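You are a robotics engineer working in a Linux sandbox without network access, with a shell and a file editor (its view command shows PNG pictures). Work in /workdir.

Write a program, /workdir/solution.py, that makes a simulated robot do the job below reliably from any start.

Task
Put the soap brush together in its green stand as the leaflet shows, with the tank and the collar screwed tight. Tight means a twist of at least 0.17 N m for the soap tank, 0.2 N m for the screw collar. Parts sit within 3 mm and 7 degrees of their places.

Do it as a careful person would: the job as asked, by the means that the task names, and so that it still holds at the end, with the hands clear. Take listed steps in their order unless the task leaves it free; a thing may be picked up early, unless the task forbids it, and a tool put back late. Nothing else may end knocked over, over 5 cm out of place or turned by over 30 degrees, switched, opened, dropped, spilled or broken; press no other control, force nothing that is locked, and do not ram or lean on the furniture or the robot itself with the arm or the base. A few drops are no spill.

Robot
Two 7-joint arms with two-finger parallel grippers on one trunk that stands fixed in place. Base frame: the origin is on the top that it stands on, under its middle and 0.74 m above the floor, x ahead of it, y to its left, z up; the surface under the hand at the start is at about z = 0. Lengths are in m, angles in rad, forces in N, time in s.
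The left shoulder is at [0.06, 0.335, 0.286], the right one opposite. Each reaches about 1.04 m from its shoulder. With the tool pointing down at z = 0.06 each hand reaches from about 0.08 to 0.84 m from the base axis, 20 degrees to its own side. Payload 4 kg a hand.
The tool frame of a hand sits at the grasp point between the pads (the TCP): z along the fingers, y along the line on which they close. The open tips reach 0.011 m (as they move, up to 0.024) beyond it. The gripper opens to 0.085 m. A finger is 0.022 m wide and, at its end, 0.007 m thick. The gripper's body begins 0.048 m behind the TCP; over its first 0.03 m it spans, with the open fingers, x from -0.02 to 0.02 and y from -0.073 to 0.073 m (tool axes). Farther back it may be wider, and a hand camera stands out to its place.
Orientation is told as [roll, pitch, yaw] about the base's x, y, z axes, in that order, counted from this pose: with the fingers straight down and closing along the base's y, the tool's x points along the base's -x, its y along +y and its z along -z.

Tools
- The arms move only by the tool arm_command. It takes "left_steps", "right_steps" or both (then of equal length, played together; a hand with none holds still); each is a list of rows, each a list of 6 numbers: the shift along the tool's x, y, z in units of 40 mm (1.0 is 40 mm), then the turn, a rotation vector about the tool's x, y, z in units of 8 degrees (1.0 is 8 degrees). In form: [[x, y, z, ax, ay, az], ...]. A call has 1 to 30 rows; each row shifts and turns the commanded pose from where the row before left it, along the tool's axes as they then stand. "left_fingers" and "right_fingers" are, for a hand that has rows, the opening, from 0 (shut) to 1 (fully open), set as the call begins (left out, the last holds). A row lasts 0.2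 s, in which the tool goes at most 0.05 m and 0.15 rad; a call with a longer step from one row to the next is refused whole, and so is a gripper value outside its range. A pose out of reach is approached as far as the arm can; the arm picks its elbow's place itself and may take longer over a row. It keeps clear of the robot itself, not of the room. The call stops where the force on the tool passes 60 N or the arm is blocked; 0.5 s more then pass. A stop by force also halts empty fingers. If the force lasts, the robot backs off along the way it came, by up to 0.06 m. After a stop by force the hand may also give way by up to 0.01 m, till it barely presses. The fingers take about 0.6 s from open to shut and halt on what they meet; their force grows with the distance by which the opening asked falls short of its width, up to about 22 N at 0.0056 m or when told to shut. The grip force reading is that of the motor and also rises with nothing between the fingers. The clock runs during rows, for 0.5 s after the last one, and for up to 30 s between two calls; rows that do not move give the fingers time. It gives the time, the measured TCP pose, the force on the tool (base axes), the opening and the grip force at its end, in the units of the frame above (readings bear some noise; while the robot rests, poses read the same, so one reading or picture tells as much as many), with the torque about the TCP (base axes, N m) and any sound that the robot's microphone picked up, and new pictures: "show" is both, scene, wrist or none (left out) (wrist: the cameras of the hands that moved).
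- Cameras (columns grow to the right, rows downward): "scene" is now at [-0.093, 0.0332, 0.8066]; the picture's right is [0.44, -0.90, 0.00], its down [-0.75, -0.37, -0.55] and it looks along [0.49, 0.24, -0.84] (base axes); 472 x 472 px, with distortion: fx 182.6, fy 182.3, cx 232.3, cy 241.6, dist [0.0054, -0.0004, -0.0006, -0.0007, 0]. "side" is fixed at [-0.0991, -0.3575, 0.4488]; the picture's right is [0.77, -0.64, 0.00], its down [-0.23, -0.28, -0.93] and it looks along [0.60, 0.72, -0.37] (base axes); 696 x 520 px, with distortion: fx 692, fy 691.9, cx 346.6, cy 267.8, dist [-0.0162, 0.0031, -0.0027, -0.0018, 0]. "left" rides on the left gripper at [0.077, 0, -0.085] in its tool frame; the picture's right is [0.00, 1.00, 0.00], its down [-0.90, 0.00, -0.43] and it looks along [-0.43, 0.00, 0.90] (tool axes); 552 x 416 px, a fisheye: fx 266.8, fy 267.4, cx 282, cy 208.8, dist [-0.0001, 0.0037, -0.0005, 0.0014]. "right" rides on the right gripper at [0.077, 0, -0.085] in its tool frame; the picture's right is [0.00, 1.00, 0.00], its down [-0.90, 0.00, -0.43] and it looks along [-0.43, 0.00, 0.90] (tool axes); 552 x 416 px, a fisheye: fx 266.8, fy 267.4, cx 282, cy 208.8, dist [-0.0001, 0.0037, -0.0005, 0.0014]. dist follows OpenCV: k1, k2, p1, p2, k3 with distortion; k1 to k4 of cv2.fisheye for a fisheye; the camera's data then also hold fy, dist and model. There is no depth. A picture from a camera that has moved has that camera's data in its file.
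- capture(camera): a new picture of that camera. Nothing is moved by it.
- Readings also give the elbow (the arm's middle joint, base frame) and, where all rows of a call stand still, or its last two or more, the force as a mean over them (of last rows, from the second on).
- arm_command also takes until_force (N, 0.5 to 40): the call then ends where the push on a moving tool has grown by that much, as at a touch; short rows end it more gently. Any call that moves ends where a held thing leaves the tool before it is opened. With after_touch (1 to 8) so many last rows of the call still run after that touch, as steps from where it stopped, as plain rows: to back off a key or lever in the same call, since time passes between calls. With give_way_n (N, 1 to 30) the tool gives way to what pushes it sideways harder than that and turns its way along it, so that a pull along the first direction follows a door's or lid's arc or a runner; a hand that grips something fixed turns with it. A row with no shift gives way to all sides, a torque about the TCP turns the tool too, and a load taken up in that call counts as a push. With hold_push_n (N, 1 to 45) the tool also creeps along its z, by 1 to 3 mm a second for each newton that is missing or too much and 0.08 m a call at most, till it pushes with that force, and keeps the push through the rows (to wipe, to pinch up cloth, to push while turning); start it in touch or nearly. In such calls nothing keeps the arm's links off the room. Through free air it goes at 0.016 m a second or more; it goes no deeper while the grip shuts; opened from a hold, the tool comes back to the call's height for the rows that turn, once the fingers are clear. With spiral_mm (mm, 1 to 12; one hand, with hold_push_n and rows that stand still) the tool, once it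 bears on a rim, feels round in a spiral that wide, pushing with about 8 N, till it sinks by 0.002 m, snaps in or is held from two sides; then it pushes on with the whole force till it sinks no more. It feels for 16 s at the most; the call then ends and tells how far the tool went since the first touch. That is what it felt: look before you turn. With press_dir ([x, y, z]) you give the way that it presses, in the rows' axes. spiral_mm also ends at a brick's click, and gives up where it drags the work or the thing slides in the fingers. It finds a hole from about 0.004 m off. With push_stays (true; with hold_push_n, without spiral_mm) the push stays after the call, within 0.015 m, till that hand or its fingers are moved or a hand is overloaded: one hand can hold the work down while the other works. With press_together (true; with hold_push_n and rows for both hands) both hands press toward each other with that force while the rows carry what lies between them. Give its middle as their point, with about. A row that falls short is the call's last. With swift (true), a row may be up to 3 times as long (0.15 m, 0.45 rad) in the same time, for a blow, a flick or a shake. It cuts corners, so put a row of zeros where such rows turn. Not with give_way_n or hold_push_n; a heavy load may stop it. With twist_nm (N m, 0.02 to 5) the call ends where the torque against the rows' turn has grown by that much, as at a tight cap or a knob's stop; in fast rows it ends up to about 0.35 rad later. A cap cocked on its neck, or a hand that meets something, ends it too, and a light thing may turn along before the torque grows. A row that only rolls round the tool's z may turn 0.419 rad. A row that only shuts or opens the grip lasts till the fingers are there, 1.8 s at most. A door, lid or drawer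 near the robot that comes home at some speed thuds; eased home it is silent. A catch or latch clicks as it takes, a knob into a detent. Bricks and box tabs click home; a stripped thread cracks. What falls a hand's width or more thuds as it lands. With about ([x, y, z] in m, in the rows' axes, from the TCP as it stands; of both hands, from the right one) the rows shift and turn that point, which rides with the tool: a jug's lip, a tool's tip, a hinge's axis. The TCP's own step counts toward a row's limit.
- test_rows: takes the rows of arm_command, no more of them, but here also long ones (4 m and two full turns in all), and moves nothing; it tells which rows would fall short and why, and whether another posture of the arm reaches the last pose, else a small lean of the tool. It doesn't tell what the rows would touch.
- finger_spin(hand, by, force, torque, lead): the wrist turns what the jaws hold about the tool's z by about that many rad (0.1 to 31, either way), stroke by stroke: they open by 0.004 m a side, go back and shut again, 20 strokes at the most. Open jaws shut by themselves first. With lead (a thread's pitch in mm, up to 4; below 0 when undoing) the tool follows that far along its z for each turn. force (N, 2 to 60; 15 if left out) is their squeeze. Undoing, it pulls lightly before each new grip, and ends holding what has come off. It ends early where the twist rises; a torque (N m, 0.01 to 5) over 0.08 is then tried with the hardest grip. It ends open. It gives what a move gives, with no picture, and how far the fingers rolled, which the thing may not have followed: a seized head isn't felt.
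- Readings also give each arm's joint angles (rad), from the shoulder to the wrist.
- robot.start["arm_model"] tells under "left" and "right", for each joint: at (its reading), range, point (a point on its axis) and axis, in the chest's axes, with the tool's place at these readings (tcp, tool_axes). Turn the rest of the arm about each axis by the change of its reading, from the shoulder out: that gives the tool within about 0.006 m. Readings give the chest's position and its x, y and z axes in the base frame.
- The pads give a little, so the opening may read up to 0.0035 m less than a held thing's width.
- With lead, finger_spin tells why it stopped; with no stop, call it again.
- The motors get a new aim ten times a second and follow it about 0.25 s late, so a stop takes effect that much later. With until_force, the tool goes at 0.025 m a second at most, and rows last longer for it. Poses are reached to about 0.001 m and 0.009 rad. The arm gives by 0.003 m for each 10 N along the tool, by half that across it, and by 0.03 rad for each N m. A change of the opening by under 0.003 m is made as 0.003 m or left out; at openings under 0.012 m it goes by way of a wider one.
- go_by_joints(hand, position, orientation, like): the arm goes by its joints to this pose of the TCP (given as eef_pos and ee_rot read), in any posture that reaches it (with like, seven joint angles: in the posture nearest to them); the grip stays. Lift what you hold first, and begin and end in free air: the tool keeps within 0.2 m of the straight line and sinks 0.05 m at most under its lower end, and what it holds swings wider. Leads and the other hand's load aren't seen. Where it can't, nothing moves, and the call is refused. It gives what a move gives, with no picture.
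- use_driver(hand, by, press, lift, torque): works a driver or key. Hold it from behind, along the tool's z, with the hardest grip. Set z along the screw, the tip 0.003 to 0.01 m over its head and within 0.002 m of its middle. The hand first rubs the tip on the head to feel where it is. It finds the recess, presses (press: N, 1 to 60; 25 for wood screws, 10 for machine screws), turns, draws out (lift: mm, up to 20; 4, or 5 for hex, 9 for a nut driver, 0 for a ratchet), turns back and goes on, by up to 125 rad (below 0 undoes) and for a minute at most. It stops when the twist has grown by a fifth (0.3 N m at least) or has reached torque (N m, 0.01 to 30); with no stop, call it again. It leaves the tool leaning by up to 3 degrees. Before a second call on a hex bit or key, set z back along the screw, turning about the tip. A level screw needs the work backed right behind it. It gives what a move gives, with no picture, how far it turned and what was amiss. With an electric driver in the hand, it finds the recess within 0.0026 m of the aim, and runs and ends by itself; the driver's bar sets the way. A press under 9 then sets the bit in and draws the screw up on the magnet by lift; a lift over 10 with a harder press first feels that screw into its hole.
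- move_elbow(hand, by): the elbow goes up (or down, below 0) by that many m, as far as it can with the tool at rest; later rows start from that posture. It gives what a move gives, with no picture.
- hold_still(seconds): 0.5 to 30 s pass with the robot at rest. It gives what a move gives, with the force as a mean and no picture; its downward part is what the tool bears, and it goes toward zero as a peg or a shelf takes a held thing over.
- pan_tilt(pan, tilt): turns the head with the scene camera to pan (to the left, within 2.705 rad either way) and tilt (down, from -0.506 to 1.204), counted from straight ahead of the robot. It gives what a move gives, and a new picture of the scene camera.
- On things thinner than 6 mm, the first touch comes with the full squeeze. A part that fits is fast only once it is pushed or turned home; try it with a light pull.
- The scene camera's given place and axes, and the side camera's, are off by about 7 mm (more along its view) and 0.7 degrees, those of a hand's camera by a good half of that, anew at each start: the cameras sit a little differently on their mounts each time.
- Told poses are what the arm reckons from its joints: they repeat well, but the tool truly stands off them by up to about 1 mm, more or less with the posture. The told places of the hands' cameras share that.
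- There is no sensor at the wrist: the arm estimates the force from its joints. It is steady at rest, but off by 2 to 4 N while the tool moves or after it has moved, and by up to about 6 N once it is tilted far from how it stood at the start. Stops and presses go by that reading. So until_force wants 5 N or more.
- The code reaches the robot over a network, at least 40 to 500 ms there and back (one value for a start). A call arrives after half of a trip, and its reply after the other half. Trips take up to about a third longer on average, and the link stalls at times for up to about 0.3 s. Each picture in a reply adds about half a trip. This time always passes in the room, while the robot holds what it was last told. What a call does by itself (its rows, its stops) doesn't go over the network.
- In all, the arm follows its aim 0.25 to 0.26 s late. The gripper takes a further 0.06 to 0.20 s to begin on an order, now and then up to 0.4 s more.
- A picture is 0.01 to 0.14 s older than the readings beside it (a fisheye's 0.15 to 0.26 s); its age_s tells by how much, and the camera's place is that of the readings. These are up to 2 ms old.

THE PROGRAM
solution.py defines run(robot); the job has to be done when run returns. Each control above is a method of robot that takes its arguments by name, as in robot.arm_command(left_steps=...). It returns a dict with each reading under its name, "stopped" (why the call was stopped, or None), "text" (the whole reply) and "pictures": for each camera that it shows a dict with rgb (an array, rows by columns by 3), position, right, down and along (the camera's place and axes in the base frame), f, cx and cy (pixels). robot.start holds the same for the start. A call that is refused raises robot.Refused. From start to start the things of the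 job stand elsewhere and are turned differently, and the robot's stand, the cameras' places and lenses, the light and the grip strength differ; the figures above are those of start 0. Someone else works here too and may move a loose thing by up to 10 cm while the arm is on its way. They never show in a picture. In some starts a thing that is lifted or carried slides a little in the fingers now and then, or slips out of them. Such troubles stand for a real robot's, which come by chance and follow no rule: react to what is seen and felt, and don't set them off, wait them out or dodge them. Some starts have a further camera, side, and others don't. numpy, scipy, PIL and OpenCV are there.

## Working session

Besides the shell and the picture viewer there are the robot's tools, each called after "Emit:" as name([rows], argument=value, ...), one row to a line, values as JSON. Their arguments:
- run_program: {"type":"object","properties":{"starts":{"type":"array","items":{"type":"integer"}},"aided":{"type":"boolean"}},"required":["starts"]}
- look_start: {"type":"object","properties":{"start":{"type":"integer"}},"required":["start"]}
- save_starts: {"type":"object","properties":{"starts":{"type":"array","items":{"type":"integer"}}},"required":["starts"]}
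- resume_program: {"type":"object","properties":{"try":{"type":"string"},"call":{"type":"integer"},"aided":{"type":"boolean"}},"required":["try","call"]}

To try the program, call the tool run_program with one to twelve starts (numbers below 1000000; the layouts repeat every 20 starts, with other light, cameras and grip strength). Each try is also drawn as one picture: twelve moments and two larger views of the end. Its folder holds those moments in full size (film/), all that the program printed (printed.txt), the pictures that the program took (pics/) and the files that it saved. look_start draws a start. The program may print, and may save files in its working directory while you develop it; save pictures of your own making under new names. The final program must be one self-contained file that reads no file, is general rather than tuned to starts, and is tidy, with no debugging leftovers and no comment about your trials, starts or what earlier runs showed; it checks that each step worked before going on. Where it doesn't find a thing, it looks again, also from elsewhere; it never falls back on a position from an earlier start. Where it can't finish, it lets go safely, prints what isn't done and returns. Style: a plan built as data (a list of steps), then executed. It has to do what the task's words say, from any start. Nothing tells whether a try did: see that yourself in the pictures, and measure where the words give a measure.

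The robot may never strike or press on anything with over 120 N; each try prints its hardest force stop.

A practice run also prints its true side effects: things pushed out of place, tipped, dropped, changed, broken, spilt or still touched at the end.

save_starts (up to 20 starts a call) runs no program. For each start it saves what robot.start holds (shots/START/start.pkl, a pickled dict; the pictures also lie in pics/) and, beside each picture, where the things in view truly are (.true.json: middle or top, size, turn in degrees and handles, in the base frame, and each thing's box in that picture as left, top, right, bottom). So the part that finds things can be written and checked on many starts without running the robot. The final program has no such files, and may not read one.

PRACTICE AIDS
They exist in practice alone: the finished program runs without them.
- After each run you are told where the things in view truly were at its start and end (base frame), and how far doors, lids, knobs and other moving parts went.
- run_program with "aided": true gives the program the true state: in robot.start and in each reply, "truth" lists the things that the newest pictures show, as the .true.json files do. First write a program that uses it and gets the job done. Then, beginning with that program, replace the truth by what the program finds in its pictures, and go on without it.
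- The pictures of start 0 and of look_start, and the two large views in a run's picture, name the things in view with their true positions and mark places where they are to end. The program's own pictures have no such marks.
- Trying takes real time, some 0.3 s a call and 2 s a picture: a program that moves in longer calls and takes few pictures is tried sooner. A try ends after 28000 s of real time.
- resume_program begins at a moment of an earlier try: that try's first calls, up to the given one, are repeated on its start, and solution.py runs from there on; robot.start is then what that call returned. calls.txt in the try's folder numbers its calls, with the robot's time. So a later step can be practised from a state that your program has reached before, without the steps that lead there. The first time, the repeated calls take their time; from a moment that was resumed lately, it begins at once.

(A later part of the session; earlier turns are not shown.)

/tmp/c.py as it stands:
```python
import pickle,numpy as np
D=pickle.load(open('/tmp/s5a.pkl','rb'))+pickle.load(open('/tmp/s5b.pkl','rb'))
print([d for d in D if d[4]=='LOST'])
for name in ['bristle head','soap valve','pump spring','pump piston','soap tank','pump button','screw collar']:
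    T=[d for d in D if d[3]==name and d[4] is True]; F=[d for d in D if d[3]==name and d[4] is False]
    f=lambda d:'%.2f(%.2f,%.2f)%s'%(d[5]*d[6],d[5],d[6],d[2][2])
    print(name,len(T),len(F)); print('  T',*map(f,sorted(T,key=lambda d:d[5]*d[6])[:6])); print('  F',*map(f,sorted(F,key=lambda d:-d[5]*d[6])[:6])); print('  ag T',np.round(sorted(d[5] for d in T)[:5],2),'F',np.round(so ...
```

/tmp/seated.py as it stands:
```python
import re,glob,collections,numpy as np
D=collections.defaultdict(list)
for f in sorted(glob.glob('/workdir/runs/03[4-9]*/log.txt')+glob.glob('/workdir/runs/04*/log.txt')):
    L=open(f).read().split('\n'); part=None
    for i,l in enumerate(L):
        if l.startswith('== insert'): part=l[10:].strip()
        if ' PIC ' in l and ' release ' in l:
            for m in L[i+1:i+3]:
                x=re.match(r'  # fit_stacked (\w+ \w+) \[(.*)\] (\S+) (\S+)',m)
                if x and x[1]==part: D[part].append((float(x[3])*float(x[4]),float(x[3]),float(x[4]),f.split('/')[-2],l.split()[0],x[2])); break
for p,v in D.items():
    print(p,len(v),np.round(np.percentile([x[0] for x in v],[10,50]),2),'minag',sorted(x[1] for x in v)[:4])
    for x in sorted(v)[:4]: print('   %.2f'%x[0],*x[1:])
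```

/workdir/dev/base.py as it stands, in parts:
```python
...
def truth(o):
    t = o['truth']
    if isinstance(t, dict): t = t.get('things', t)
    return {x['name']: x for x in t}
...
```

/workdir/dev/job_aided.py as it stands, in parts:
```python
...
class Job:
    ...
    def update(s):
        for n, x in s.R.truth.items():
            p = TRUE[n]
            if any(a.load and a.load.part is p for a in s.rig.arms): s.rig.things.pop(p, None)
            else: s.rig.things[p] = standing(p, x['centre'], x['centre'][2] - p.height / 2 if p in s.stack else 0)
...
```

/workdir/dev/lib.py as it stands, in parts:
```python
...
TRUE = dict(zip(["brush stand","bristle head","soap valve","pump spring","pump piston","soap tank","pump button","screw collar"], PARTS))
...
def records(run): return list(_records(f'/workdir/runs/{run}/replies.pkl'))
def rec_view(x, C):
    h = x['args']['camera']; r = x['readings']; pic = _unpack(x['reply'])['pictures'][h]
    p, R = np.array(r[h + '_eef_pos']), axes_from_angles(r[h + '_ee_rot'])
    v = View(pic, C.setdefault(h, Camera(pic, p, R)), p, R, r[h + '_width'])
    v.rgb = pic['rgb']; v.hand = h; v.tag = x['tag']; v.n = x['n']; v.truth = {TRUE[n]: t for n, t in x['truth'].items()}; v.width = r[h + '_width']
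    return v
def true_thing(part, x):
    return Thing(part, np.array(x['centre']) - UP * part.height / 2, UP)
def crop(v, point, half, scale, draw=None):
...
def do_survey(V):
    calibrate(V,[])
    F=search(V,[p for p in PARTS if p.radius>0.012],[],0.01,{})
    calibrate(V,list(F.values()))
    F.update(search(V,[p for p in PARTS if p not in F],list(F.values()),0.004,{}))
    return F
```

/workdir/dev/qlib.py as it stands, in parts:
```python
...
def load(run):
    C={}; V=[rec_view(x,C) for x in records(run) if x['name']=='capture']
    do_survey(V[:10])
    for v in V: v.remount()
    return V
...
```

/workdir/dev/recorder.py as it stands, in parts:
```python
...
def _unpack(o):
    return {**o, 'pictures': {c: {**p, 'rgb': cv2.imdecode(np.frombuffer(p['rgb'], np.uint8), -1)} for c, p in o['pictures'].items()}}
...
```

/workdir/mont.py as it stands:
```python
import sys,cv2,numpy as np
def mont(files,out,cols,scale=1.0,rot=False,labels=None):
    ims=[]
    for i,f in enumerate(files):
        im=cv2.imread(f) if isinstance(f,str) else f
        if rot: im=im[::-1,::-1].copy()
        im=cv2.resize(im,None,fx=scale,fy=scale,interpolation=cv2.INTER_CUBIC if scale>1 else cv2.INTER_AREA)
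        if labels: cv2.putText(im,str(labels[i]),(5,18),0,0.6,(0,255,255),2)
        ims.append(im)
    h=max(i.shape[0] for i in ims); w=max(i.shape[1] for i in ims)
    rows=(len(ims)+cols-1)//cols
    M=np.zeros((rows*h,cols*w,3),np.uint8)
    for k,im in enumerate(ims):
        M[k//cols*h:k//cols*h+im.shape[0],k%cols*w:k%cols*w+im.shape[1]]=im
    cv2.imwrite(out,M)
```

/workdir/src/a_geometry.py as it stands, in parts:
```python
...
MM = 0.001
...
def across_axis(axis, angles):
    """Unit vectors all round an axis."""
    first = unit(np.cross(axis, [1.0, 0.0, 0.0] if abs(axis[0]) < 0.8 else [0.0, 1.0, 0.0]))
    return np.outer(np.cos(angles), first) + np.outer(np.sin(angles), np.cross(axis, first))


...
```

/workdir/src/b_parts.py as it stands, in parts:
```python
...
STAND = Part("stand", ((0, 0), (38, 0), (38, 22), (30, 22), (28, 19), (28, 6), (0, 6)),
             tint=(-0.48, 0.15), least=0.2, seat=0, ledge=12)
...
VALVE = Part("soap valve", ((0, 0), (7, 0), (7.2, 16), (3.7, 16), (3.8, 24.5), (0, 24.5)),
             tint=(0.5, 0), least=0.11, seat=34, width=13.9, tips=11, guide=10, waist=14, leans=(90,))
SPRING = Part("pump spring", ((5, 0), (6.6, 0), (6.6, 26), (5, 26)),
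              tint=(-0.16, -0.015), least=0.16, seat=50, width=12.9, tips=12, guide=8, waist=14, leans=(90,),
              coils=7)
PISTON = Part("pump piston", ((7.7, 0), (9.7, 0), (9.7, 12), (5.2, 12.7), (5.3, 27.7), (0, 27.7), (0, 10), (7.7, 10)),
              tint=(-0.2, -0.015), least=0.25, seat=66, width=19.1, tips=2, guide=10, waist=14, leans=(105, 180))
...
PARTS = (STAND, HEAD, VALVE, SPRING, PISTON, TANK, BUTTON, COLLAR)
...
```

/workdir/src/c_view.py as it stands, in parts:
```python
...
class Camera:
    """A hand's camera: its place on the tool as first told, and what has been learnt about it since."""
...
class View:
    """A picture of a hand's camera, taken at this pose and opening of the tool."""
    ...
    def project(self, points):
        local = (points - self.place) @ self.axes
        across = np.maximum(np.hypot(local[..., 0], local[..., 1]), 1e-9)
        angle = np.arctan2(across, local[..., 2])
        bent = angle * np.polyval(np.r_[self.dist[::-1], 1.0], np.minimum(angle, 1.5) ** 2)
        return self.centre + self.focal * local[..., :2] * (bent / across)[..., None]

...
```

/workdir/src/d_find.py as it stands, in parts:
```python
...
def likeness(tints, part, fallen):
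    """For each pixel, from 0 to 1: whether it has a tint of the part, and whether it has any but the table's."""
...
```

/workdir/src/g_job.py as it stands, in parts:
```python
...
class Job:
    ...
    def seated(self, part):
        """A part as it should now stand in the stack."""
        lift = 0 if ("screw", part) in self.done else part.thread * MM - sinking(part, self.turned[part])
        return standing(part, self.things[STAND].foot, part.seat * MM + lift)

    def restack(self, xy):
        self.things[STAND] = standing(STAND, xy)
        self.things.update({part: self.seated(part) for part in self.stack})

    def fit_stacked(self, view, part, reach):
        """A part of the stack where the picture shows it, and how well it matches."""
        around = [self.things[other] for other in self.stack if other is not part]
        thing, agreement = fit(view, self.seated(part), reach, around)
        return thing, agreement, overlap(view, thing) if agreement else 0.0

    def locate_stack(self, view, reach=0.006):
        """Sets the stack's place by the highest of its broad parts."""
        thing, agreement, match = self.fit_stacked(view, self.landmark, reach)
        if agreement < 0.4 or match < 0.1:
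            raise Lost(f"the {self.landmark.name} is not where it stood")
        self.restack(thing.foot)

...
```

```bash
cd /workdir && grep -n "Setback" runs/041_start136/log.txt | head; awk 'NR>=1' runs/041_start136/log.txt | sed -n '/== insert pump piston/,+75p' | cut -c1-220
```

```text
68:PRINT Setback: the soap valve is not where it stood.
209:PRINT Setback: the pump piston is not seen in its place.
705:PRINT Setback: the soap valve is nowhere to be seen.
1216:PRINT Setback: the soap valve is nowhere to be seen.
1708:PRINT Setback: the soap valve is nowhere to be seen.
2184:PRINT Setback: the soap valve is nowhere to be seen.
== insert pump piston
139 t270 arm r 10  400.0 216.7 131.9 r 0.002 0.002 2.358 F 0.0 -1.1 -1.3 Tz -0.18 w 0.0192 30.2 q3 -0.021   piston(401,217,119,-110,0)
140 PIC right insert pump piston wall 279 
  # misfit 1.0
  # fit_stacked bristle head [ 0.2 -0.8  0. ] 0.85 0.73
141 t272 arm r 2  428.8 187.7 114.8 r 0.0 0.002 2.358 F -0.4 0.9 -1.7 Tz -0.12 w 0.0192 29.8 q3 -0.021   piston(429,188,102,-110,1)
142 t274 arm r 11 force=6 429.0 188.5 92.4 r 0.0 0.0 2.358 F -2.4 0.0 2.7 Tz -0.09 w 0.0192 29.8 q3 -0.019   valve(429,190,46,-61,0) spring(430,189,63,-33,0) piston(430,189,80,-110,1)
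== release 
143 t276 arm r 2 fingers=0.414 428.9 188.4 92.4 r 0.002 0.002 2.358 F -1.8 0.4 -1.8 Tz -0.11 w 0.0352 0.0 q3 -0.019   valve(429,190,47,-61,0) piston(430,189,80,-110,0)
144 t277 arm r 2  429.3 187.5 163.3 r 0.002 0.002 2.356 F 0.2 0.7 -2.8 Tz 0.07 w 0.0352 0.2 q3 -0.014   
145 PIC right release  wall 288 
  # fit_stacked bristle head [ 2.6 -4.2  0. ] 0.52 0.57
  # fit_stacked pump piston [-0.4 -0.9 -0.1] 0.55 0.31
PRINT Setback: the pump piston is not seen in its place.
== let_go 
146 t279 arm r 2 fingers=0.579 429.3 187.5 163.5 r 0.002 0.002 2.356 F -0.8 0.9 -2.2 Tz 0.03 w 0.0492 0.1 q3 -0.014   
147 t280 arm r 1 force=20 429.4 187.5 170.7 r 0.0 0.002 2.356 F -1.4 1.0 -1.1 Tz -0.06 w 0.0492 0.0 q3 -0.014   
148 t282 go_ r 0  428.7 187.6 279.8 r 0.002 0.002 2.356 F -0.9 -1.5 -1.0 Tz -0.07 w 0.0492 0.0 q3 -0.003   
149 t284 go_ r 0  548.2 -84.8 331.4 r -0.003 0.0 2.156 F -0.6 -0.1 -0.4 Tz -0.1 w 0.0492 0.0 q3 0.009   
150 t287 go_ r 0  493.9 -339.2 352.4 r -0.002 -0.002 1.95 F -0.9 0.0 -1.7 Tz -0.09 w 0.0492 0.0 q3 0.012   
151 t289 go_ r 0  329.5 -480.6 340.1 r -0.005 -0.002 1.744 F 0.5 1.1 -2.3 Tz -0.1 w 0.0492 0.1 q3 0.106   
== find 
152 t291 arm r 2 fingers=1 329.8 -480.4 340.0 r -0.004 -0.002 1.745 F 0.4 1.0 -2.2 Tz -0.09 w 0.0852 0.1 q3 0.105   
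153 t293 go_ l 0  363.0 488.3 334.9 r 0.0 0.004 -1.489 F -2.2 1.7 1.0 Tz 0.04 w 0.0852 0.0 q3 -0.096   
154 t296 go_ l 0  330.4 359.6 320.5 r 0.005 0.0 -1.241 F -0.2 0.0 -1.7 Tz -0.04 w 0.0852 0.0 q3 -0.03   
155 PIC left find  wall 302 
156 t299 go_ l 0  363.3 488.7 335.3 r -0.002 -0.003 -1.494 F -0.8 -0.1 -0.1 Tz 0.12 w 0.0852 0.0 q3 -0.002   
157 t302 go_ l 0  329.9 639.7 339.9 r 0.001 -0.004 -1.736 F -2.2 -0.4 -1.6 Tz 0.14 w 0.0852 0.0 q3 0.007   
158 PIC left find  wall 307 
159 t306 go_ r 0  407.1 -318.3 330.8 r 0.002 -0.003 -3.107 F 1.0 0.1 -2.7 Tz -0.09 w 0.0852 0.1 q3 -0.016   
160 t309 go_ r 0  385.6 -121.0 317.3 r 0.007 -0.005 -1.672 F 1.4 -0.6 -1.6 Tz -0.06 w 0.0852 0.1 q3 -0.03   
161 t313 go_ r 0  250.2 50.3 299.9 r -0.002 -0.003 -0.244 F -1.5 0.3 -0.3 Tz -0.06 w 0.0852 0.1 q3 -0.023   
162 PIC right find  wall 316 
163 t318 go_ r 0  329.5 100.1 299.5 r -0.002 -0.002 -1.567 F -1.1 0.4 -1.8 Tz -0.03 w 0.0852 0.1 q3 -0.012   
164 PIC right find  wall 321 
165 t322 go_ r 0  549.6 -119.7 350.1 r 0.002 -0.002 -3.142 F -1.6 0.9 -1.9 Tz -0.16 w 0.0852 0.0 q3 0.01   
166 PIC right find  wall 325 
167 t327 go_ r 0  320.3 -50.3 300.4 r -0.001 0.005 2.245 F -1.3 0.6 -1.3 Tz -0.08 w 0.0852 0.1 q3 0.024   
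168 PIC right find  wall 328 
169 t330 go_ r 0  402.2 -275.7 321.9 r 0.0 0.0 1.997 F -0.1 0.3 -2.1 Tz 0.01 w 0.0852 0.0 q3 0.058   
170 t333 go_ r 0  329.2 -480.4 340.3 r -0.005 -0.002 1.74 F 0.6 -0.1 -1.8 Tz -0.27 w 0.0852 0.1 q3 0.36   
171 PIC right find  wall 333 
172 t335 go_ l 0  454.0 504.8 365.7 r 0.065 -0.026 -2.325 F -0.3 0.2 1.6 Tz -0.04 w 0.0852 0.0 q3 0.024   
173 t337 go_ l 0  509.8 322.7 392.8 r 0.138 -0.031 -2.937 F -1.4 -0.9 -0.3 Tz -0.01 w 0.0852 0.1 q3 0.021   
174 t339 go_ l 0  550.4 359.6 350.1 r 0.004 -0.001 -3.141 F -2.9 0.0 -0.5 Tz 0.17 w 0.0852 0.1 q3 0.01   
175 PIC left find  wall 338 
176 t341 go_ l 0  518.5 241.9 361.4 r 0.136 0.031 3.06 F -2.1 0.8 -1.0 Tz 0.17 w 0.0852 0.0 q3 -0.007   
177 t343 go_ l 0  533.9 91.5 466.5 r 0.028 0.194 3.108 F -2.0 1.3 -0.9 Tz 0.0 w 0.0852 0.0 q3 -0.016   
178 t344 go_ l 0  549.8 99.7 349.3 r -0.002 0.0 -3.14 F -0.8 -0.4 0.4 Tz 0.09 w 0.0852 0.1 q3 -0.019   
179 PIC left find  wall 343 
180 t348 go_ l 0  446.1 125.6 338.8 r -0.006 0.004 2.356 F -0.9 -1.2 1.5 Tz 0.27 w 0.0852 0.0 q3 -0.038   
181 t351 go_ l 0  330.2 169.9 299.7 r -0.004 0.002 1.573 F 0.4 -0.4 0.4 Tz 0.2 w 0.0852 0.0 q3 -0.093   
182 PIC left find  wall 348 
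== review_stack 
  # fit_stacked bristle head [ 1.5 -0.1  0. ] 0.63 0.79
  # fit_stacked bristle head [0.1 0.5 0. ] 0.56 0.75
  # fit_stacked bristle head [ 3.1 -0.1  0. ] 0.60 0.54
  # fit_stacked bristle head [15.4  0.6  0. ] 0.43 0.48
183 t354 go_ l 0  431.6 189.5 161.0 r -0.002 0.002 1.574 F -0.5 -2.0 -1.3 Tz 0.24 w 0.0852 0.1 q3 -0.044   
184 PIC left review_stack  wall 352 
185 t361 go_ l 0  431.6 189.4 160.9 r 0.003 0.0 -2.62 F -2.7 -1.4 0.6 Tz 0.07 w 0.0852 0.1 q3 0.01   
186 PIC left review_stack  wall 358 
  # fit_stacked bristle head [-0.2  0.7  0. ] 0.53 0.71
  # fit_stacked pump spring [-4.2 -2.5  0. ] 0.33 0.32
  # fit_stacked pump spring [-0.7  4.2  0. ] 0.36 0.33
  # fit_stacked soap valve [-0.7 -4.2 -0.8] 0.23 0.16
  # fit_stacked soap valve [ 2.6  2.3 -0.8] 0.34 0.03
  # sight stand[0.8 0.7 0. ] head[-0.2  0.7  0. ] tank[-0. -1.  0.] button[-0.3 -1.1  0.2] collar[ 0.4 -0.5  0. ]
== seek soap valve
187 t366 go_ l 0  431.6 189.2 170.2 r 0.005 0.002 -2.62 F -2.7 -2.2 0.2 Tz -0.05 w 0.0852 0.0 q3 0.01   
188 t368 go_ l 0  409.7 -2.4 173.2 r 0.005 -0.002 3.138 F -1.4 0.3 -1.5 Tz 0.16 w 0.0852 0.0 q3 -0.014   
189 t370 go_ l 0  283.2 -180.4 169.8 r -0.002 0.003 2.615 F -1.1 0.5 -0.6 Tz 0.13 w 0.0852 0.1 q3 -0.009   
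190 t371 go_ l 0  283.8 -180.3 118.7 r 0.0 0.001 2.616 F -0.4 -0.9 -0.4 Tz 0.33 w 0.0852 0.1 q3 -0.012   
191 PIC left seek soap valve wall 368 
192 t373 go_ l 0  283.4 -180.3 219.7 r 0.0 0.003 2.616 F -0.6 -0.7 2.8 Tz 0.08 w 0.0852 0.1 q3 -0.016   
193 t383 go_ l 0  283.7 -180.1 219.7 r -0.003 0.0 -0.52 F -0.8 -0.8 0.7 Tz 0.13 w 0.0852 0.1 q3 -0.031   
```

```bash
cd /workdir && python /tmp/seated.py; python /tmp/c.py; cat dev/wrap.py dev/qlib.py
```

```text
bristle head 74 [0.56 0.65] minag [0.55, 0.58, 0.58, 0.59]
   0.48 0.55 0.87 040_start131 49 0.1 0.2 0. 
   0.50 0.59 0.85 037_start91 46 0.1 0.2 0. 
   0.53 0.58 0.92 041_start139 75 1.3 0.1 0. 
   0.54 0.6 0.9 041_start142 46 -0.1 -0.3  0. 
soap valve 73 [0.42 0.5 ] minag [0.6, 0.6, 0.61, 0.62]
   0.37 0.6 0.62 035_start87 56  0.2 -1.2 -0.8
   0.39 0.6 0.65 041_start139 90 -1.6 -0.5 -0.8
   0.39 0.61 0.64 041_start140 71 -0.3 -0.4 -0.8
   0.41 0.66 0.62 040_start129 57 -2.2 -0.5 -0.8
pump spring 73 [0.25 0.36] minag [0.47, 0.52, 0.54, 0.55]
   0.14 0.47 0.3 040_start131 132 0.  3.6 0. 
   0.19 0.57 0.33 039_start122 278 1.3 2.8 0. 
   0.20 0.62 0.33 040_start128 143 -0.2 -1.3  0. 
   0.21 0.65 0.33 038_start109 376 2.2 1.3 0. 
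pump piston 72 [0.32 0.51] minag [0.53, 0.55, 0.58, 0.59]
   0.17 0.55 0.31 041_start136 145 -0.4 -0.9 -0.1
   0.20 0.59 0.34 038_start107 190 -0.3  1.9 -0.1
   0.26 0.61 0.43 036_start97 98 -0.7 -0.8 -0.1
   0.29 0.53 0.54 037_start100 110 -0.  -1.8 -0.1
soap tank 67 [0.43 0.54] minag [0.6, 0.61, 0.62, 0.62]
   0.38 0.62 0.61 041_start138 177 -1.   0.3  0. 
   0.40 0.6 0.67 036_start97 114 -0.3 -0.8  0. 
   0.41 0.63 0.65 038_start109 415 -0.7 -0.4  0. 
   0.41 0.61 0.68 041_start143 164 0.1 0.1 0. 
pump button 65 [0.61 0.67] minag [0.65, 0.65, 0.66, 0.66]
   0.55 0.65 0.84 037_start106 248 -0.1 -0.   0.2
   0.56 0.66 0.85 035_start86 281 -1.1  0.   0.2
   0.58 0.68 0.86 035_start81 188  0.3 -0.3  0.2
   0.59 0.65 0.9 035_start90 198 -1.  -0.8  0.2
screw collar 65 [0.51 0.57] minag [0.79, 0.8, 0.81, 0.82]
   0.45 0.83 0.54 037_start91 335 -0.4 -0.   0. 
   0.49 0.79 0.62 035_start86 297 -1.   0.2  0. 
   0.50 0.88 0.57 037_start82 295 -0.8  0.1  0. 
   0.50 0.88 0.57 038_start111 246  0.3 -1.   0. 
[]
bristle head 77 22
  T 0.46(0.66,0.69)v 0.48(0.55,0.87)l 0.50(0.59,0.85)l 0.53(0.57,0.93)v 0.55(0.58,0.94)l 0.55(0.60,0.92)l
  F 0.25(0.59,0.41)v 0.24(0.59,0.42)v 0.24(0.58,0.42)v 0.21(0.54,0.40)v 0.21(0.53,0.39)v 0.21(0.53,0.39)v
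  ag T [0.55 0.57 0.58 0.59 0.6 ] F [0.59 0.59 0.58 0.54 0.54]
soap valve 76 77
  T 0.00(0.20,0.00)v 0.00(0.21,0.00)v 0.09(0.39,0.24)v 0.17(0.43,0.39)v 0.17(0.50,0.34)v 0.17(0.35,0.49)v
  F 0.00(0.25,0.01)v 0.00(0.37,0.00)l 0.00(0.36,0.00)l 0.00(0.31,0.00)l 0.00(0.28,0.00)l 0.00(0.39,0.00)l
  ag T [0.2  0.21 0.35 0.39 0.43] F [0.56 0.53 0.48 0.47 0.46]
pump spring 69 76
  T 0.15(0.47,0.31)l 0.19(0.57,0.33)l 0.20(0.62,0.33)l 0.21(0.56,0.37)v 0.21(0.67,0.32)l 0.22(0.67,0.33)l
  F 0.12(0.38,0.31)v 0.08(0.25,0.33)v 0.06(0.25,0.23)v 0.03(0.32,0.10)l 0.03(0.36,0.08)l 0.02(0.31,0.08)v
  ag T [0.47 0.52 0.55 0.56 0.56] F [0.73 0.69 0.67 0.38 0.36]
pump piston 68 69
  T 0.20(0.60,0.34)l 0.25(0.61,0.41)l 0.28(0.70,0.39)l 0.29(0.53,0.55)l 0.31(0.69,0.44)l 0.31(0.69,0.44)l
  F 0.22(0.64,0.34)l 0.21(0.55,0.39)l 0.21(0.56,0.38)l 0.20(0.47,0.43)l 0.20(0.48,0.41)l 0.18(0.38,0.48)l
  ag T [0.53 0.58 0.6  0.6  0.61] F [0.64 0.63 0.61 0.6  0.56]
soap tank 62 68
  T 0.39(0.59,0.67)v 0.41(0.60,0.68)l 0.41(0.63,0.65)l 0.42(0.65,0.64)l 0.42(0.68,0.62)v 0.42(0.62,0.68)l
  F 0.34(0.51,0.67)l 0.31(0.44,0.70)l 0.29(0.43,0.68)l 0.25(0.39,0.65)l 0.21(0.39,0.55)l 0.21(0.36,0.58)l
  ag T [0.59 0.6  0.62 0.62 0.63] F [0.51 0.44 0.43 0.39 0.39]
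pump button 60 62
  T 0.55(0.65,0.84)l 0.56(0.66,0.86)l 0.58(0.64,0.90)l 0.59(0.72,0.82)v 0.59(0.69,0.86)l 0.59(0.66,0.89)l
  F 0.00(0.34,0.00)l 0.00(0.31,0.00)l 0.00(0.29,0.00)l 0.00(0.40,0.00)l 0.00(0.40,0.00)l 0.00(0.46,0.00)l
  ag T [0.64 0.65 0.66 0.66 0.68] F [0.49 0.49 0.47 0.47 0.46]
screw collar 54 60
  T 0.45(0.84,0.53)l 0.50(0.79,0.63)l 0.50(0.88,0.57)l 0.50(0.88,0.57)l 0.50(0.83,0.61)l 0.51(0.82,0.62)l
  F 0.29(0.68,0.43)l 0.29(0.70,0.41)l 0.28(0.65,0.43)l 0.28(0.65,0.43)l 0.27(0.63,0.43)l 0.27(0.65,0.41)l
  ag T [0.79 0.8  0.82 0.83 0.84] F [0.7  0.68 0.66 0.65 0.65]

_run = run
def run(robot):
    import builtins, traceback
    R = Recorder(robot); g = globals()
    def say(*a): builtins.print(R.n, *a); R.note('PRINT', *a)
    g['print'] = say
    def tagged(name):
        f = getattr(Job, name)
        def call(job, *a):
            R.tag = name + ' ' + ' '.join(x.name for x in a if isinstance(x, Part)); R.note('==', R.tag); R.job = job
            return f(job, *a)
        setattr(Job, name, call)
    for name in ('find', 'review_stack', 'pick', 'insert', 'release', 'set_down', 'seek', 'screw', 'tighten', 'let_go', 'stand_up'):
        if hasattr(Job, name): tagged(name)
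    def noted(owner, name, show):
        f = owner[name] if isinstance(owner, dict) else getattr(owner, name)
        def call(*a):
            out = f(*a); R.note('  #', name, show(out, *a)); return out
        owner.__setitem__(name, call) if isinstance(owner, dict) else setattr(owner, name, call)
    def err(t):
        x = [x for n, x in R.truth.items() if TRUE[n] is t.part]
        return np.round((t.middle - x[0]['centre']) * 1000, 1) if x else np.round(t.middle * 1000)
    noted(g, 'misfit', lambda o, *a: round(o, 3))
    noted(g, 'choose_grasp', lambda o, *a: (o.arm.hand, round(float(o.merit), 3), o.tilt, round(float(o.pick_heading), 2), round(float(o.place_heading), 2)))
    noted(g, 'choose_hold', lambda o, *a: (o.holder.hand, round(float(o.merit), 3), round(float(o.heading), 2), o.holder_posture.round(2).tolist()))
    noted(g, 'choose_lift', lambda o, *a: (o.arm.hand, round(float(o.merit), 3), round(float(o.bearing), 2), o.tilt, round(float(o.end_tilt), 2)))
    noted(g, 'judge_fallen', lambda o, *a: '%s %s l%.0f h%.0f %.2f' % (o[0].part.name, err(o[0]), math.degrees(o[0].lean), math.degrees(o[0].heading), o[1]))
    noted(g, 'search_near', lambda o, *a: o and '%s l%.0f h%.0f' % (err(o), math.degrees(o.lean), math.degrees(o.heading)))
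    noted(Job, 'fit_stacked', lambda o, *a: '%s %s %.2f %.2f' % (o[0].part.name, err(o[0]), o[1], o[2]))
    noted(Job, 'sight', lambda o, job, *a: ' '.join('%s%s' % (p.name.split()[-1], err(t)) for p, t in job.things.items()))
    noted(Job, 'check_loose', lambda o, job, view, target=None: target and err(job.things[target]))
    noted(Job, 'twist', lambda o, job, *a: '%.2f %s' % (o, [round(math.degrees(x)) for x in job.turned.values()]))
    if 'meddle' in g: meddle(R)
    try: _run(R)
    except Exception: say(traceback.format_exc()[-1500:])
    say('t=%.0f wall=%.0f' % (R.last['time_s'], _time.time() - R.t0))
exec(open('/workdir/dev/lib.py').read())
def load(run):
    C={}; V=[rec_view(x,C) for x in records(run) if x['name']=='capture']
    do_survey(V[:10])
    for v in V: v.remount()
    return V
def show(t): return '(%.0f,%.0f) l%.0f h%.0f'%(*(t.middle[:2]*1000),math.degrees(t.lean),math.degrees(t.heading))
```

```bash
cd /workdir && cat > /tmp/v.py <<'E'
exec(open('/workdir/dev/qlib.py').read())
V=load('041_start136')
ims=[]
for v in V:
    if v.n in (140,145,184,186):
        T=true_thing(PISTON,v.truth[PISTON])
        im=crop(v,[0.430,0.189,0.05],90,4)
        ims.append(im); print(v.n, v.tag, np.median(v.camera.table,axis=0), v.rgb.mean(axis=(0,1)))
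cv2.imwrite('/tmp/a.png',np.vstack([np.hstack(ims[:2]),np.hstack(ims[2:])]))
E
python /tmp/v.py
```

```text
140 insert pump piston [0.38474366 0.03591435] [110.85467618  99.50073596  82.81705076]
145 release  [0.38474366 0.03591435] [120.40473889 109.5381088   93.68663775]
184 review_stack  [0.38881347 0.02968294] [110.5983835  100.18592356  86.45660013]
186 review_stack  [0.38881347 0.02968294] [114.96340231 103.06477756  88.34137664]
```

View /tmp/a.png

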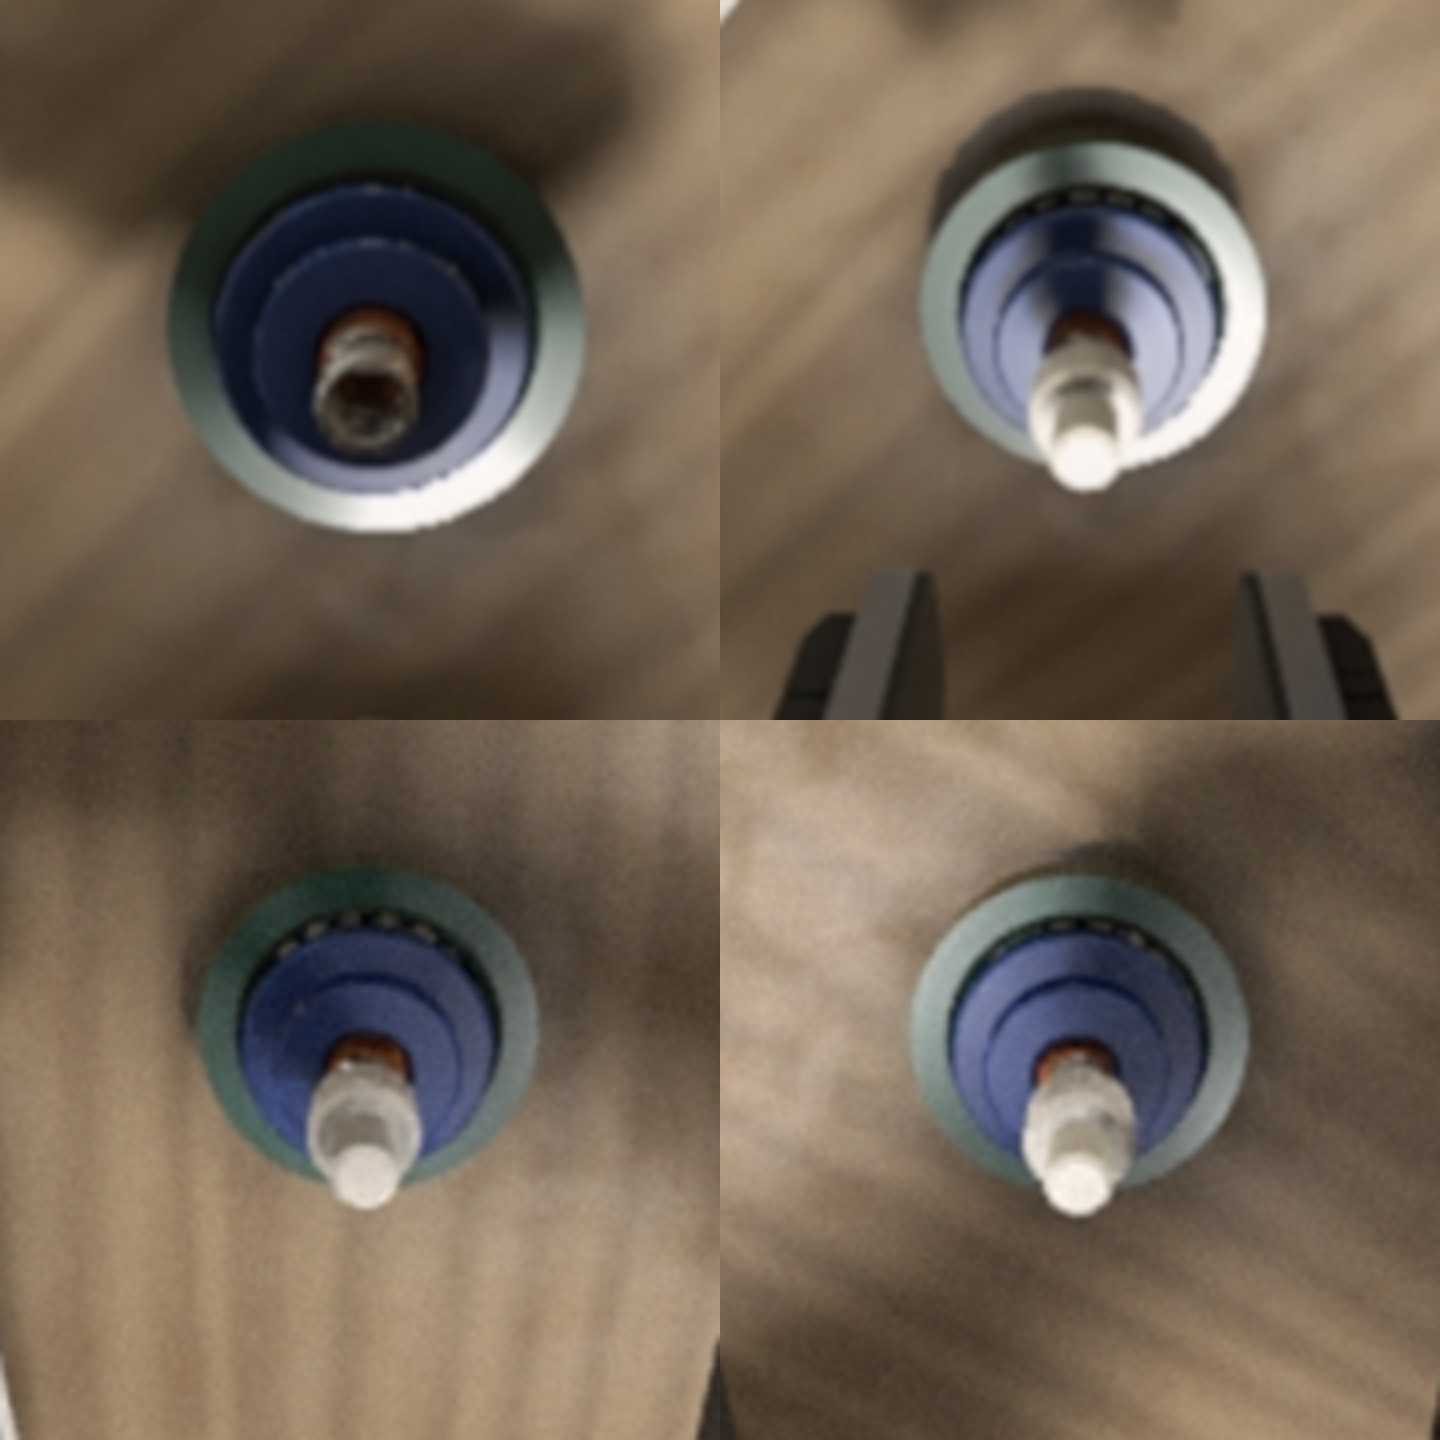

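```bash
cd /workdir && nproc && free -g && cat > dev/s6.py <<'E'
exec(open('/workdir/dev/qlib.py').read())
# views of the stack with its true contents
out=[]
for run in sys.argv[2:]:
    run=os.path.basename(run)
    try: R=[x for x in records(run) if x['name']=='capture']
    except Exception as e: print(run,e); continue
    if len(R)<11: continue
    C={}; V=[rec_view(x,C) for x in R[:10]]; do_survey(V)
    for x in R:
        if not x['tag'].startswith(('release','review')): continue
        T={TRUE[n]:t for n,t in x['truth'].items()}
        xy=np.array(T[STAND]['centre'][:2])
        stack=[STAND]
        for p in PARTS[1:]:
            c=np.array(T[p]['centre'])
            if np.linalg.norm(c[:2]-xy)<0.006 and abs(c[2]-p.seat*MM-p.height/2)<0.008: stack.append(p)
            else: break
        v=rec_view(x,C)
        screwed=[p.name for p in stack[1:] if p.thread and T[p]['centre'][2]<p.seat*MM+p.height/2+0.002]
        h=x['args']['camera']; pic=_unpack(x['reply'])['pictures'][h]
        cam=C[h]; cam=dict(place=cam.place,axes=cam.axes,mount=cam.mount.copy(),table=np.median(cam.table,axis=0))
        out.append(dict(run=run,n=x['n'],tag=x['tag'],stack=len(stack),screwed=screwed,xy=xy,pic=pic,cam=cam,tcp=v.tcp,tool=v.tool,opening=v.opening,truth={p.name:t for p,t in T.items()}))
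pickle.dump(out,open(sys.argv[1],'wb'))
E
ls -d runs/03[4-9]_start* runs/04[01]_start* > /tmp/list.txt; wc -l /tmp/list.txt; split -n l/4 -d /tmp/list.txt /tmp/lst; for i in 0 1 2 3; do (OMP_NUM_THREADS=1 OPENBLAS_NUM_THREADS=1 python dev/s6.py /tmp/s6_$i.pkl $(cat /tmp/lst0$i) > /tmp/s6_$i.log 2>&1 &) ; done; sleep 420; ls -la /tmp/s6_*; cat /tmp/s6_*.log
```

```text
2
               total        used        free      shared  buff/cache   available
Mem:               3           0           3           0           0           3
Swap:              0           0           0
77 /tmp/list.txt
-rw-r--r-- 1 agent agent         0 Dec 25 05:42 /tmp/s6_0.log
-rw-r--r-- 1 agent agent 102964098 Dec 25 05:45 /tmp/s6_0.pkl
-rw-r--r-- 1 agent agent         0 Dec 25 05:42 /tmp/s6_1.log
-rw-r--r-- 1 agent agent 105036711 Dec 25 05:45 /tmp/s6_1.pkl
-rw-r--r-- 1 agent agent         0 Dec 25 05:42 /tmp/s6_2.log
-rw-r--r-- 1 agent agent 107801116 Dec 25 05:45 /tmp/s6_2.pkl
-rw-r--r-- 1 agent agent         0 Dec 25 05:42 /tmp/s6_3.log
-rw-r--r-- 1 agent agent 118165662 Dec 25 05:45 /tmp/s6_3.pkl
```

```bash
cd /workdir && cat runs/041_start143/printed.txt | head; sed -n '/MEDDLE/,+45p' runs/041_start143/log.txt | cut -c1-230; cat runs/041_start141/printed.txt
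```

```text
36 Setback: the left hand fell short of its aim (stopped in row 5 (left hand): the held thing left the tool; the commanded pose is now the measured one).
242 Setback: the soap tank is not where it stood.
246 Setback: the right hand fell short of its aim (out of reach).
293 Setback: the stand is nowhere to be seen.
324 Setback: the stand is nowhere to be seen.
353 Setback: the stand is nowhere to be seen.
384 Setback: the stand is nowhere to be seen.
386 Not done: fit the pump button, fit the screw collar, screw the screw collar.
386 t=821 wall=882
MEDDLE shift pump button [-0.088  0.047  0.   ]
== insert pump button
241 t491 arm r 17  287.2 144.6 156.3 r 0.002 -0.002 -1.309 F 1.5 -1.4 0.0 Tz 0.08 w 0.0203 4.0 q3 -0.161   button(288,144,133,-33,0)
242 PIC right insert pump button wall 578 button(288,144,134,-33,0)
  # misfit 1.0
  # fit_stacked soap tank [-89.1  43.7   0. ] 0.03 0.00
PRINT Setback: the soap tank is not where it stood.
== let_go 
243 t493 arm r 4  287.5 144.6 156.8 r 0.002 0.0 -1.311 F 1.6 -1.5 0.4 Tz 0.07 w 0.0203 3.4 q3 -0.161   
244 t494 arm r 1  287.5 144.6 156.8 r 0.002 0.0 -1.311 F 1.6 -1.5 0.4 Tz 0.09 w 0.0203 3.7 q3 -0.161   
245 t496 arm r 1 force=20 287.7 144.7 170.7 r 0.003 0.002 -1.311 F 2.2 -2.5 -0.2 Tz -0.03 w 0.0203 3.8 q3 -0.164   button(288,144,148,-33,0)
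== set_down 
246 t501 arm r 6  382.6 104.9 118.0 r 0.019 0.034 -1.57 F -3.3 -5.2 39.3 Tz 0.18 w 0.0227 11.3 q3 -0.101   stand(367,136,17,130,11) head(374,135,34,19,24) valve(383,133,54,-107,24) spring(389,131,69,-94,24) piston(396,130,85,-73,2
PRINT Setback: the right hand fell short of its aim (out of reach).
== let_go 
247 t503 arm r 4  389.2 102.7 114.1 r 0.028 0.033 -1.581 F 5.2 -3.9 31.7 Tz -0.04 w 0.0227 11.2 q3 -0.093   stand(365,137,11,130,0) head(371,136,35,26,33) valve(383,134,52,-103,34) spring(392,132,66,-91,34) piston(401,130,80,-72,3
248 t504 arm r 1  389.5 102.4 113.6 r 0.028 0.033 -1.581 F 5.7 -3.7 30.7 Tz -0.04 w 0.0227 11.2 q3 -0.093   head(371,137,35,28,34) valve(383,134,52,-102,35) spring(392,132,66,-91,35) piston(402,131,80,-72,35) button(390,104,95,-49
249 t507 arm r 2 force=20 388.2 99.5 145.4 r 0.002 0.0 -1.574 F 1.8 0.3 -0.9 Tz 0.02 w 0.02 4.2 q3 -0.103   stand(364,137,11,130,0) head(371,136,36,31,39) valve(385,134,53,-101,39) spring(395,131,65,-90,40) piston(406,130,79,-72,4
== set_down 
250 t511 arm r 3  409.7 99.9 91.7 r 0.002 -0.002 -1.567 F 1.2 0.0 1.4 Tz 0.12 w 0.0203 5.5 q3 -0.079   stand(359,139,11,129,0) head(356,140,37,60,70) valve(376,137,44,-97,71) spring(392,134,49,-92,71) piston(408,131,55,-82,71) but
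251 t513 arm r 1 force=8 409.1 100.2 51.8 r 0.0 -0.002 -1.567 F 2.2 -0.2 1.3 Tz 0.11 w 0.02 5.0 q3 -0.079   stand(358,140,11,129,0) head(347,142,47,85,88) valve(369,140,47,-93,89) spring(385,139,46,-92,88) piston(402,137,47,-90,88
252 t516 arm r 10 force=6 409.8 99.9 29.2 r 0.0 -0.001 -1.569 F 0.1 -0.6 2.9 Tz 0.1 w 0.02 3.7 q3 -0.077   head(348,144,47,87,89) valve(369,143,47,-92,90) spring(386,142,46,-92,90) piston(403,141,47,-91,89) button(410,102,10,-51,0
== release 
253 t518 arm r 2 fingers=0.424 409.6 99.7 28.1 r 0.0 -0.001 -1.569 F 0.7 0.4 0.1 Tz 0.1 w 0.0355 0.1 q3 -0.077   
254 t519 arm r 2  409.4 99.5 91.8 r 0.002 -0.001 -1.569 F 1.2 0.5 -1.4 Tz 0.0 w 0.0355 0.0 q3 -0.091   
== seek pump button
255 t521 go_ r 0  410.1 100.1 88.2 r -0.002 -0.002 -2.093 F 3.2 -0.8 -0.7 Tz -0.11 w 0.0355 0.1 q3 0.01   
256 PIC right seek pump button wall 657 
257 t529 go_ r 0  410.0 99.8 87.9 r 0.004 0.0 -0.002 F 1.0 0.0 -0.7 Tz 0.04 w 0.0355 0.1 q3 -0.031   
258 PIC right seek pump button wall 663 
  # judge_fallen pump button [-0.3 -0.3  0.2] l0 h0 0.53
  # search_near [-0.3 -0.3  0.2] l0 h0
259 t533 go_ r 0  410.0 100.3 340.3 r 0.004 0.0 -0.002 F -0.4 -0.3 -1.2 Tz -0.02 w 0.0355 0.3 q3 -0.061   
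260 t538 go_ r 0  491.4 -247.0 358.8 r 0.006 0.002 -2.272 F 1.3 -1.6 -1.4 Tz 0.05 w 0.0355 0.1 q3 0.0   
261 t544 go_ r 0  329.8 -480.3 340.1 r -0.003 0.004 1.74 F 2.3 1.7 0.2 Tz 0.21 w 0.0355 0.0 q3 0.192   
== find 
262 t545 arm l 2 fingers=1 329.7 639.7 340.4 r -0.004 -0.003 -1.742 F 1.1 -0.4 0.0 Tz -0.16 w 0.0851 0.1 q3 0.005   
263 t547 arm r 2 fingers=1 329.9 -480.3 340.0 r -0.003 0.004 1.74 F 2.4 1.6 0.2 Tz 0.2 w 0.0848 0.0 q3 0.192   
264 t550 go_ l 0  363.4 488.4 335.5 r -0.001 0.0 -1.494 F 0.0 0.6 0.4 Tz -0.21 w 0.0851 0.0 q3 -0.089   
265 t552 go_ l 0  329.5 359.6 320.1 r 0.002 0.002 -1.248 F 0.2 0.1 0.2 Tz -0.17 w 0.0851 0.1 q3 -0.04   
266 PIC left find  wall 678 
267 t556 go_ l 0  363.2 489.2 335.0 r 0.002 -0.002 -1.493 F -0.8 -0.9 0.9 Tz -0.13 w 0.0851 0.1 q3 0.005   
268 t558 go_ l 0  329.9 640.3 340.0 r 0.002 -0.002 -1.738 F 0.0 -0.7 1.3 Tz -0.14 w 0.0851 0.2 q3 0.007   
269 PIC left find  wall 682 
270 t562 go_ r 0  407.5 -318.5 330.3 r 0.014 0.0 -3.11 F -0.3 -0.1 -0.7 Tz 0.11 w 0.0848 0.0 q3 0.077   
271 t566 go_ r 0  385.9 -120.8 317.5 r 0.01 -0.012 -1.677 F 1.7 -1.0 0.3 Tz 0.11 w 0.0848 0.0 q3 0.002   
42 Setback: the stand is not where it stood.
102 Setback: the bristle head is not where it stood.
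148 Setback: the bristle head is not where it stood.
521 The brush is put together and screwed tight.
521 t=1242 wall=1354
```

```bash
cd /workdir && cat > dev/s7.py <<'E'
exec(open('/workdir/dev/lib.py').read())
def samples(tops=None):
    for i in range(4):
        for d in pickle.load(open(f'/tmp/s6_{i}.pkl','rb')):
            if tops and d['stack'] not in tops: continue
            cam=Camera.__new__(Camera); cam.__dict__.update(d['cam']); tb=cam.table; cam.table=np.tile(tb,(5000,1))
            v=View(d['pic'],cam,d['tcp'],d['tool'],d['opening']); v.d=d
            job=Job.__new__(Job); job.things={}; job.turned=defaultdict(float)
            job.done={('fit',p) for p in PARTS[1:d['stack']]}|{('screw',TRUE[n] if n in TRUE else None) for n in d['screwed']}
            job.restack(d['xy'])
            try: job.locate_stack(v)
            except Lost: print('LOST',d['run'],d['n']); continue
            yield v,job
def sil(view,thing):
    round_ = across_axis(thing.axis, np.linspace(0, 2 * math.pi, 21))
    rings = view.project(np.array([thing.foot + (r * round_ + z * thing.axis) * MM for r, z in thing.part.outline]))
    shape = np.zeros(view.rgb.shape[:2], np.uint8)
    rings = np.round(rings * 16).astype(np.int32)
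    for a, b in zip(rings, np.roll(rings, 1, axis=0)):
        for patch in np.stack([a[:-1], a[1:], b[1:], b[:-1]], axis=1):
            cv2.fillConvexPoly(shape, patch, 1, shift=4)
    return shape>0
E
cat > /tmp/f.py <<'E'
exec(open('/workdir/dev/s7.py').read())
out=[]
for v,job in samples((2,3,4,5)):
    st=job.stack
    for p in (VALVE,SPRING,PISTON):
        true=p in st
        if true and p is not st[-1]: continue
        th,a,m=job.fit_stacked(v,p,0.004 if p is SPRING else 0.0025)
        s=sil(v,th)&v.usable
        like=likeness(v.tints,p,False)[0]
        g=cv2.GaussianBlur(v.rgb.astype(np.float32),(0,0),0.7).min(axis=2)
        ref=np.median(g[v.usable])
        im=crop(v,job.seated(SPRING).middle,50,2)
        out.append(dict(run=v.d['run'],n=v.d['n'],tag=v.d['tag'][:3],part=p.name,true=true,top=st[-1].name,a=a,m=m,inside=like[s].mean(),bright=np.percentile(g[s],[10,25,50])/ref,off=np.linalg.norm(th.foot-job.seated(p).foot)*1000,im=im))
pickle.dump(out,open('/tmp/f.pkl','wb'))
E
time python /tmp/f.py
cat > /tmp/g.py <<'E'
import pickle,numpy as np
D=pickle.load(open('/tmp/f.pkl','rb'))
for name in ['soap valve','pump spring','pump piston']:
    T=[d for d in D if d['part']==name and d['true']]; F=[d for d in D if d['part']==name and not d['true']]
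    print(name,len(T),len(F))
    for k,f in dict(a=lambda d:d['a'],m=lambda d:d['m'],am=lambda d:d['a']*d['m'],inside=lambda d:d['inside'],ai=lambda d:d['a']*d['inside'],b10=lambda d:d['bright'][0],b25=lambda d:d['bright'][1],b50=lambda d:d['bright'][2]).items():
        print('  ',k,'T',np.round(sorted(map(f,T))[:7],2),'F',np.round(sorted(map(f,F))[::-1][:7],2))
E
python /tmp/g.py
```

```text
soap valve 95 95
   a T [0.2  0.21 0.35 0.39 0.43 0.5  0.6 ] F [0.56 0.53 0.52 0.48 0.48 0.47 0.46]
   m T [0.   0.   0.24 0.34 0.39 0.49 0.6 ] F [0.01 0.   0.   0.   0.   0.   0.  ]
   am T [0.   0.   0.09 0.17 0.17 0.17 0.37] F [0. 0. 0. 0. 0. 0. 0.]
   inside T [0.   0.   0.25 0.34 0.39 0.51 0.6 ] F [0.02 0.   0.   0.   0.   0.   0.  ]
   ai T [0.   0.   0.1  0.17 0.17 0.18 0.37] F [0.01 0.   0.   0.   0.   0.   0.  ]
   b10 T [0.03 0.04 0.04 0.06 0.06 0.06 0.06] F [0.43 0.35 0.34 0.33 0.33 0.32 0.32]
   b25 T [0.06 0.07 0.09 0.09 0.09 0.09 0.09] F [1.34 1.14 1.12 1.11 1.08 1.07 1.  ]
   b50 T [0.09 0.11 0.13 0.13 0.14 0.14 0.14] F [1.91 1.79 1.64 1.63 1.54 1.52 1.46]
pump spring 85 190
   a T [0.47 0.52 0.55 0.56 0.56 0.57 0.57] F [0.73 0.69 0.67 0.51 0.43 0.38 0.36]
   m T [0.31 0.32 0.33 0.33 0.33 0.37 0.38] F [0.33 0.31 0.23 0.17 0.16 0.12 0.12]
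   am T [0.15 0.19 0.2  0.21 0.21 0.22 0.23] F [0.12 0.08 0.06 0.04 0.04 0.03 0.03]
   inside T [0.5  0.54 0.55 0.55 0.56 0.57 0.6 ] F [0.76 0.68 0.47 0.33 0.32 0.31 0.29]
   ai T [0.24 0.32 0.33 0.33 0.34 0.36 0.38] F [0.26 0.19 0.12 0.1  0.07 0.07 0.07]
   b10 T [0.14 0.16 0.2  0.23 0.23 0.24 0.24] F [0.77 0.64 0.56 0.49 0.46 0.46 0.45]
   b25 T [0.27 0.3  0.34 0.35 0.35 0.35 0.35] F [1.51 1.37 1.36 1.32 1.27 1.25 1.17]
   b50 T [0.41 0.45 0.46 0.48 0.48 0.53 0.53] F [2.25 2.07 2.   1.95 1.8  1.79 1.78]
pump piston 98 275
   a T [0.53 0.56 0.57 0.58 0.59 0.6  0.6 ] F [0.64 0.63 0.61 0.6  0.56 0.55 0.52]
   m T [0.3  0.34 0.39 0.39 0.4  0.41 0.41] F [0.57 0.54 0.53 0.52 0.52 0.52 0.5 ]
   am T [0.17 0.2  0.22 0.25 0.27 0.27 0.28] F [0.22 0.21 0.21 0.2  0.2  0.2  0.18]
   inside T [0.58 0.62 0.65 0.68 0.69 0.71 0.71] F [0.91 0.88 0.87 0.84 0.84 0.81 0.78]
   ai T [0.42 0.42 0.44 0.44 0.44 0.45 0.45] F [0.33 0.3  0.29 0.27 0.27 0.25 0.25]
   b10 T [0.54 0.56 0.57 0.57 0.58 0.6  0.61] F [0.91 0.87 0.83 0.81 0.79 0.79 0.74]
   b25 T [0.63 0.64 0.65 0.71 0.73 0.74 0.74] F [1.61 1.56 1.51 1.48 1.42 1.36 1.32]
   b50 T [0.71 0.72 0.82 0.83 0.84 0.88 0.91] F [2.4  2.05 2.05 1.95 1.92 1.84 1.82]
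real	0m29.468s
user	0m29.103s
sys	0m0.427s
```

```bash
cd /workdir && cat > /tmp/h.py <<'E'
import pickle,numpy as np,cv2
D=pickle.load(open('/tmp/f.pkl','rb'))
rows=[]
for name in ['soap valve','pump spring','pump piston']:
    T=[d for d in D if d['part']==name and d['true']]; F=[d for d in D if d['part']==name and not d['true']]
    f=lambda d:d['a']*d['inside']
    for L in (sorted(T,key=f)[:7],sorted(F,key=f)[::-1][:7]):
        row=[]
        for d in L:
            im=d['im'].copy(); cv2.putText(im,'%s %s %d'%(d['run'][1:3]+d['run'][9:],d['tag'],d['n']),(2,14),0,0.5,(0,255,255),1); cv2.putText(im,'%s %s a%.2f i%.2f'%(name[5:8],'T' if d['true'] else 'F',d['a'],d['inside']),(2,194),0,0.5,(0,255,255),1); row.append(im)
        rows.append(np.hstack(row))
cv2.imwrite('/tmp/a.png',np.vstack(rows))
E
python /tmp/h.py
```

```text
(no output)
```

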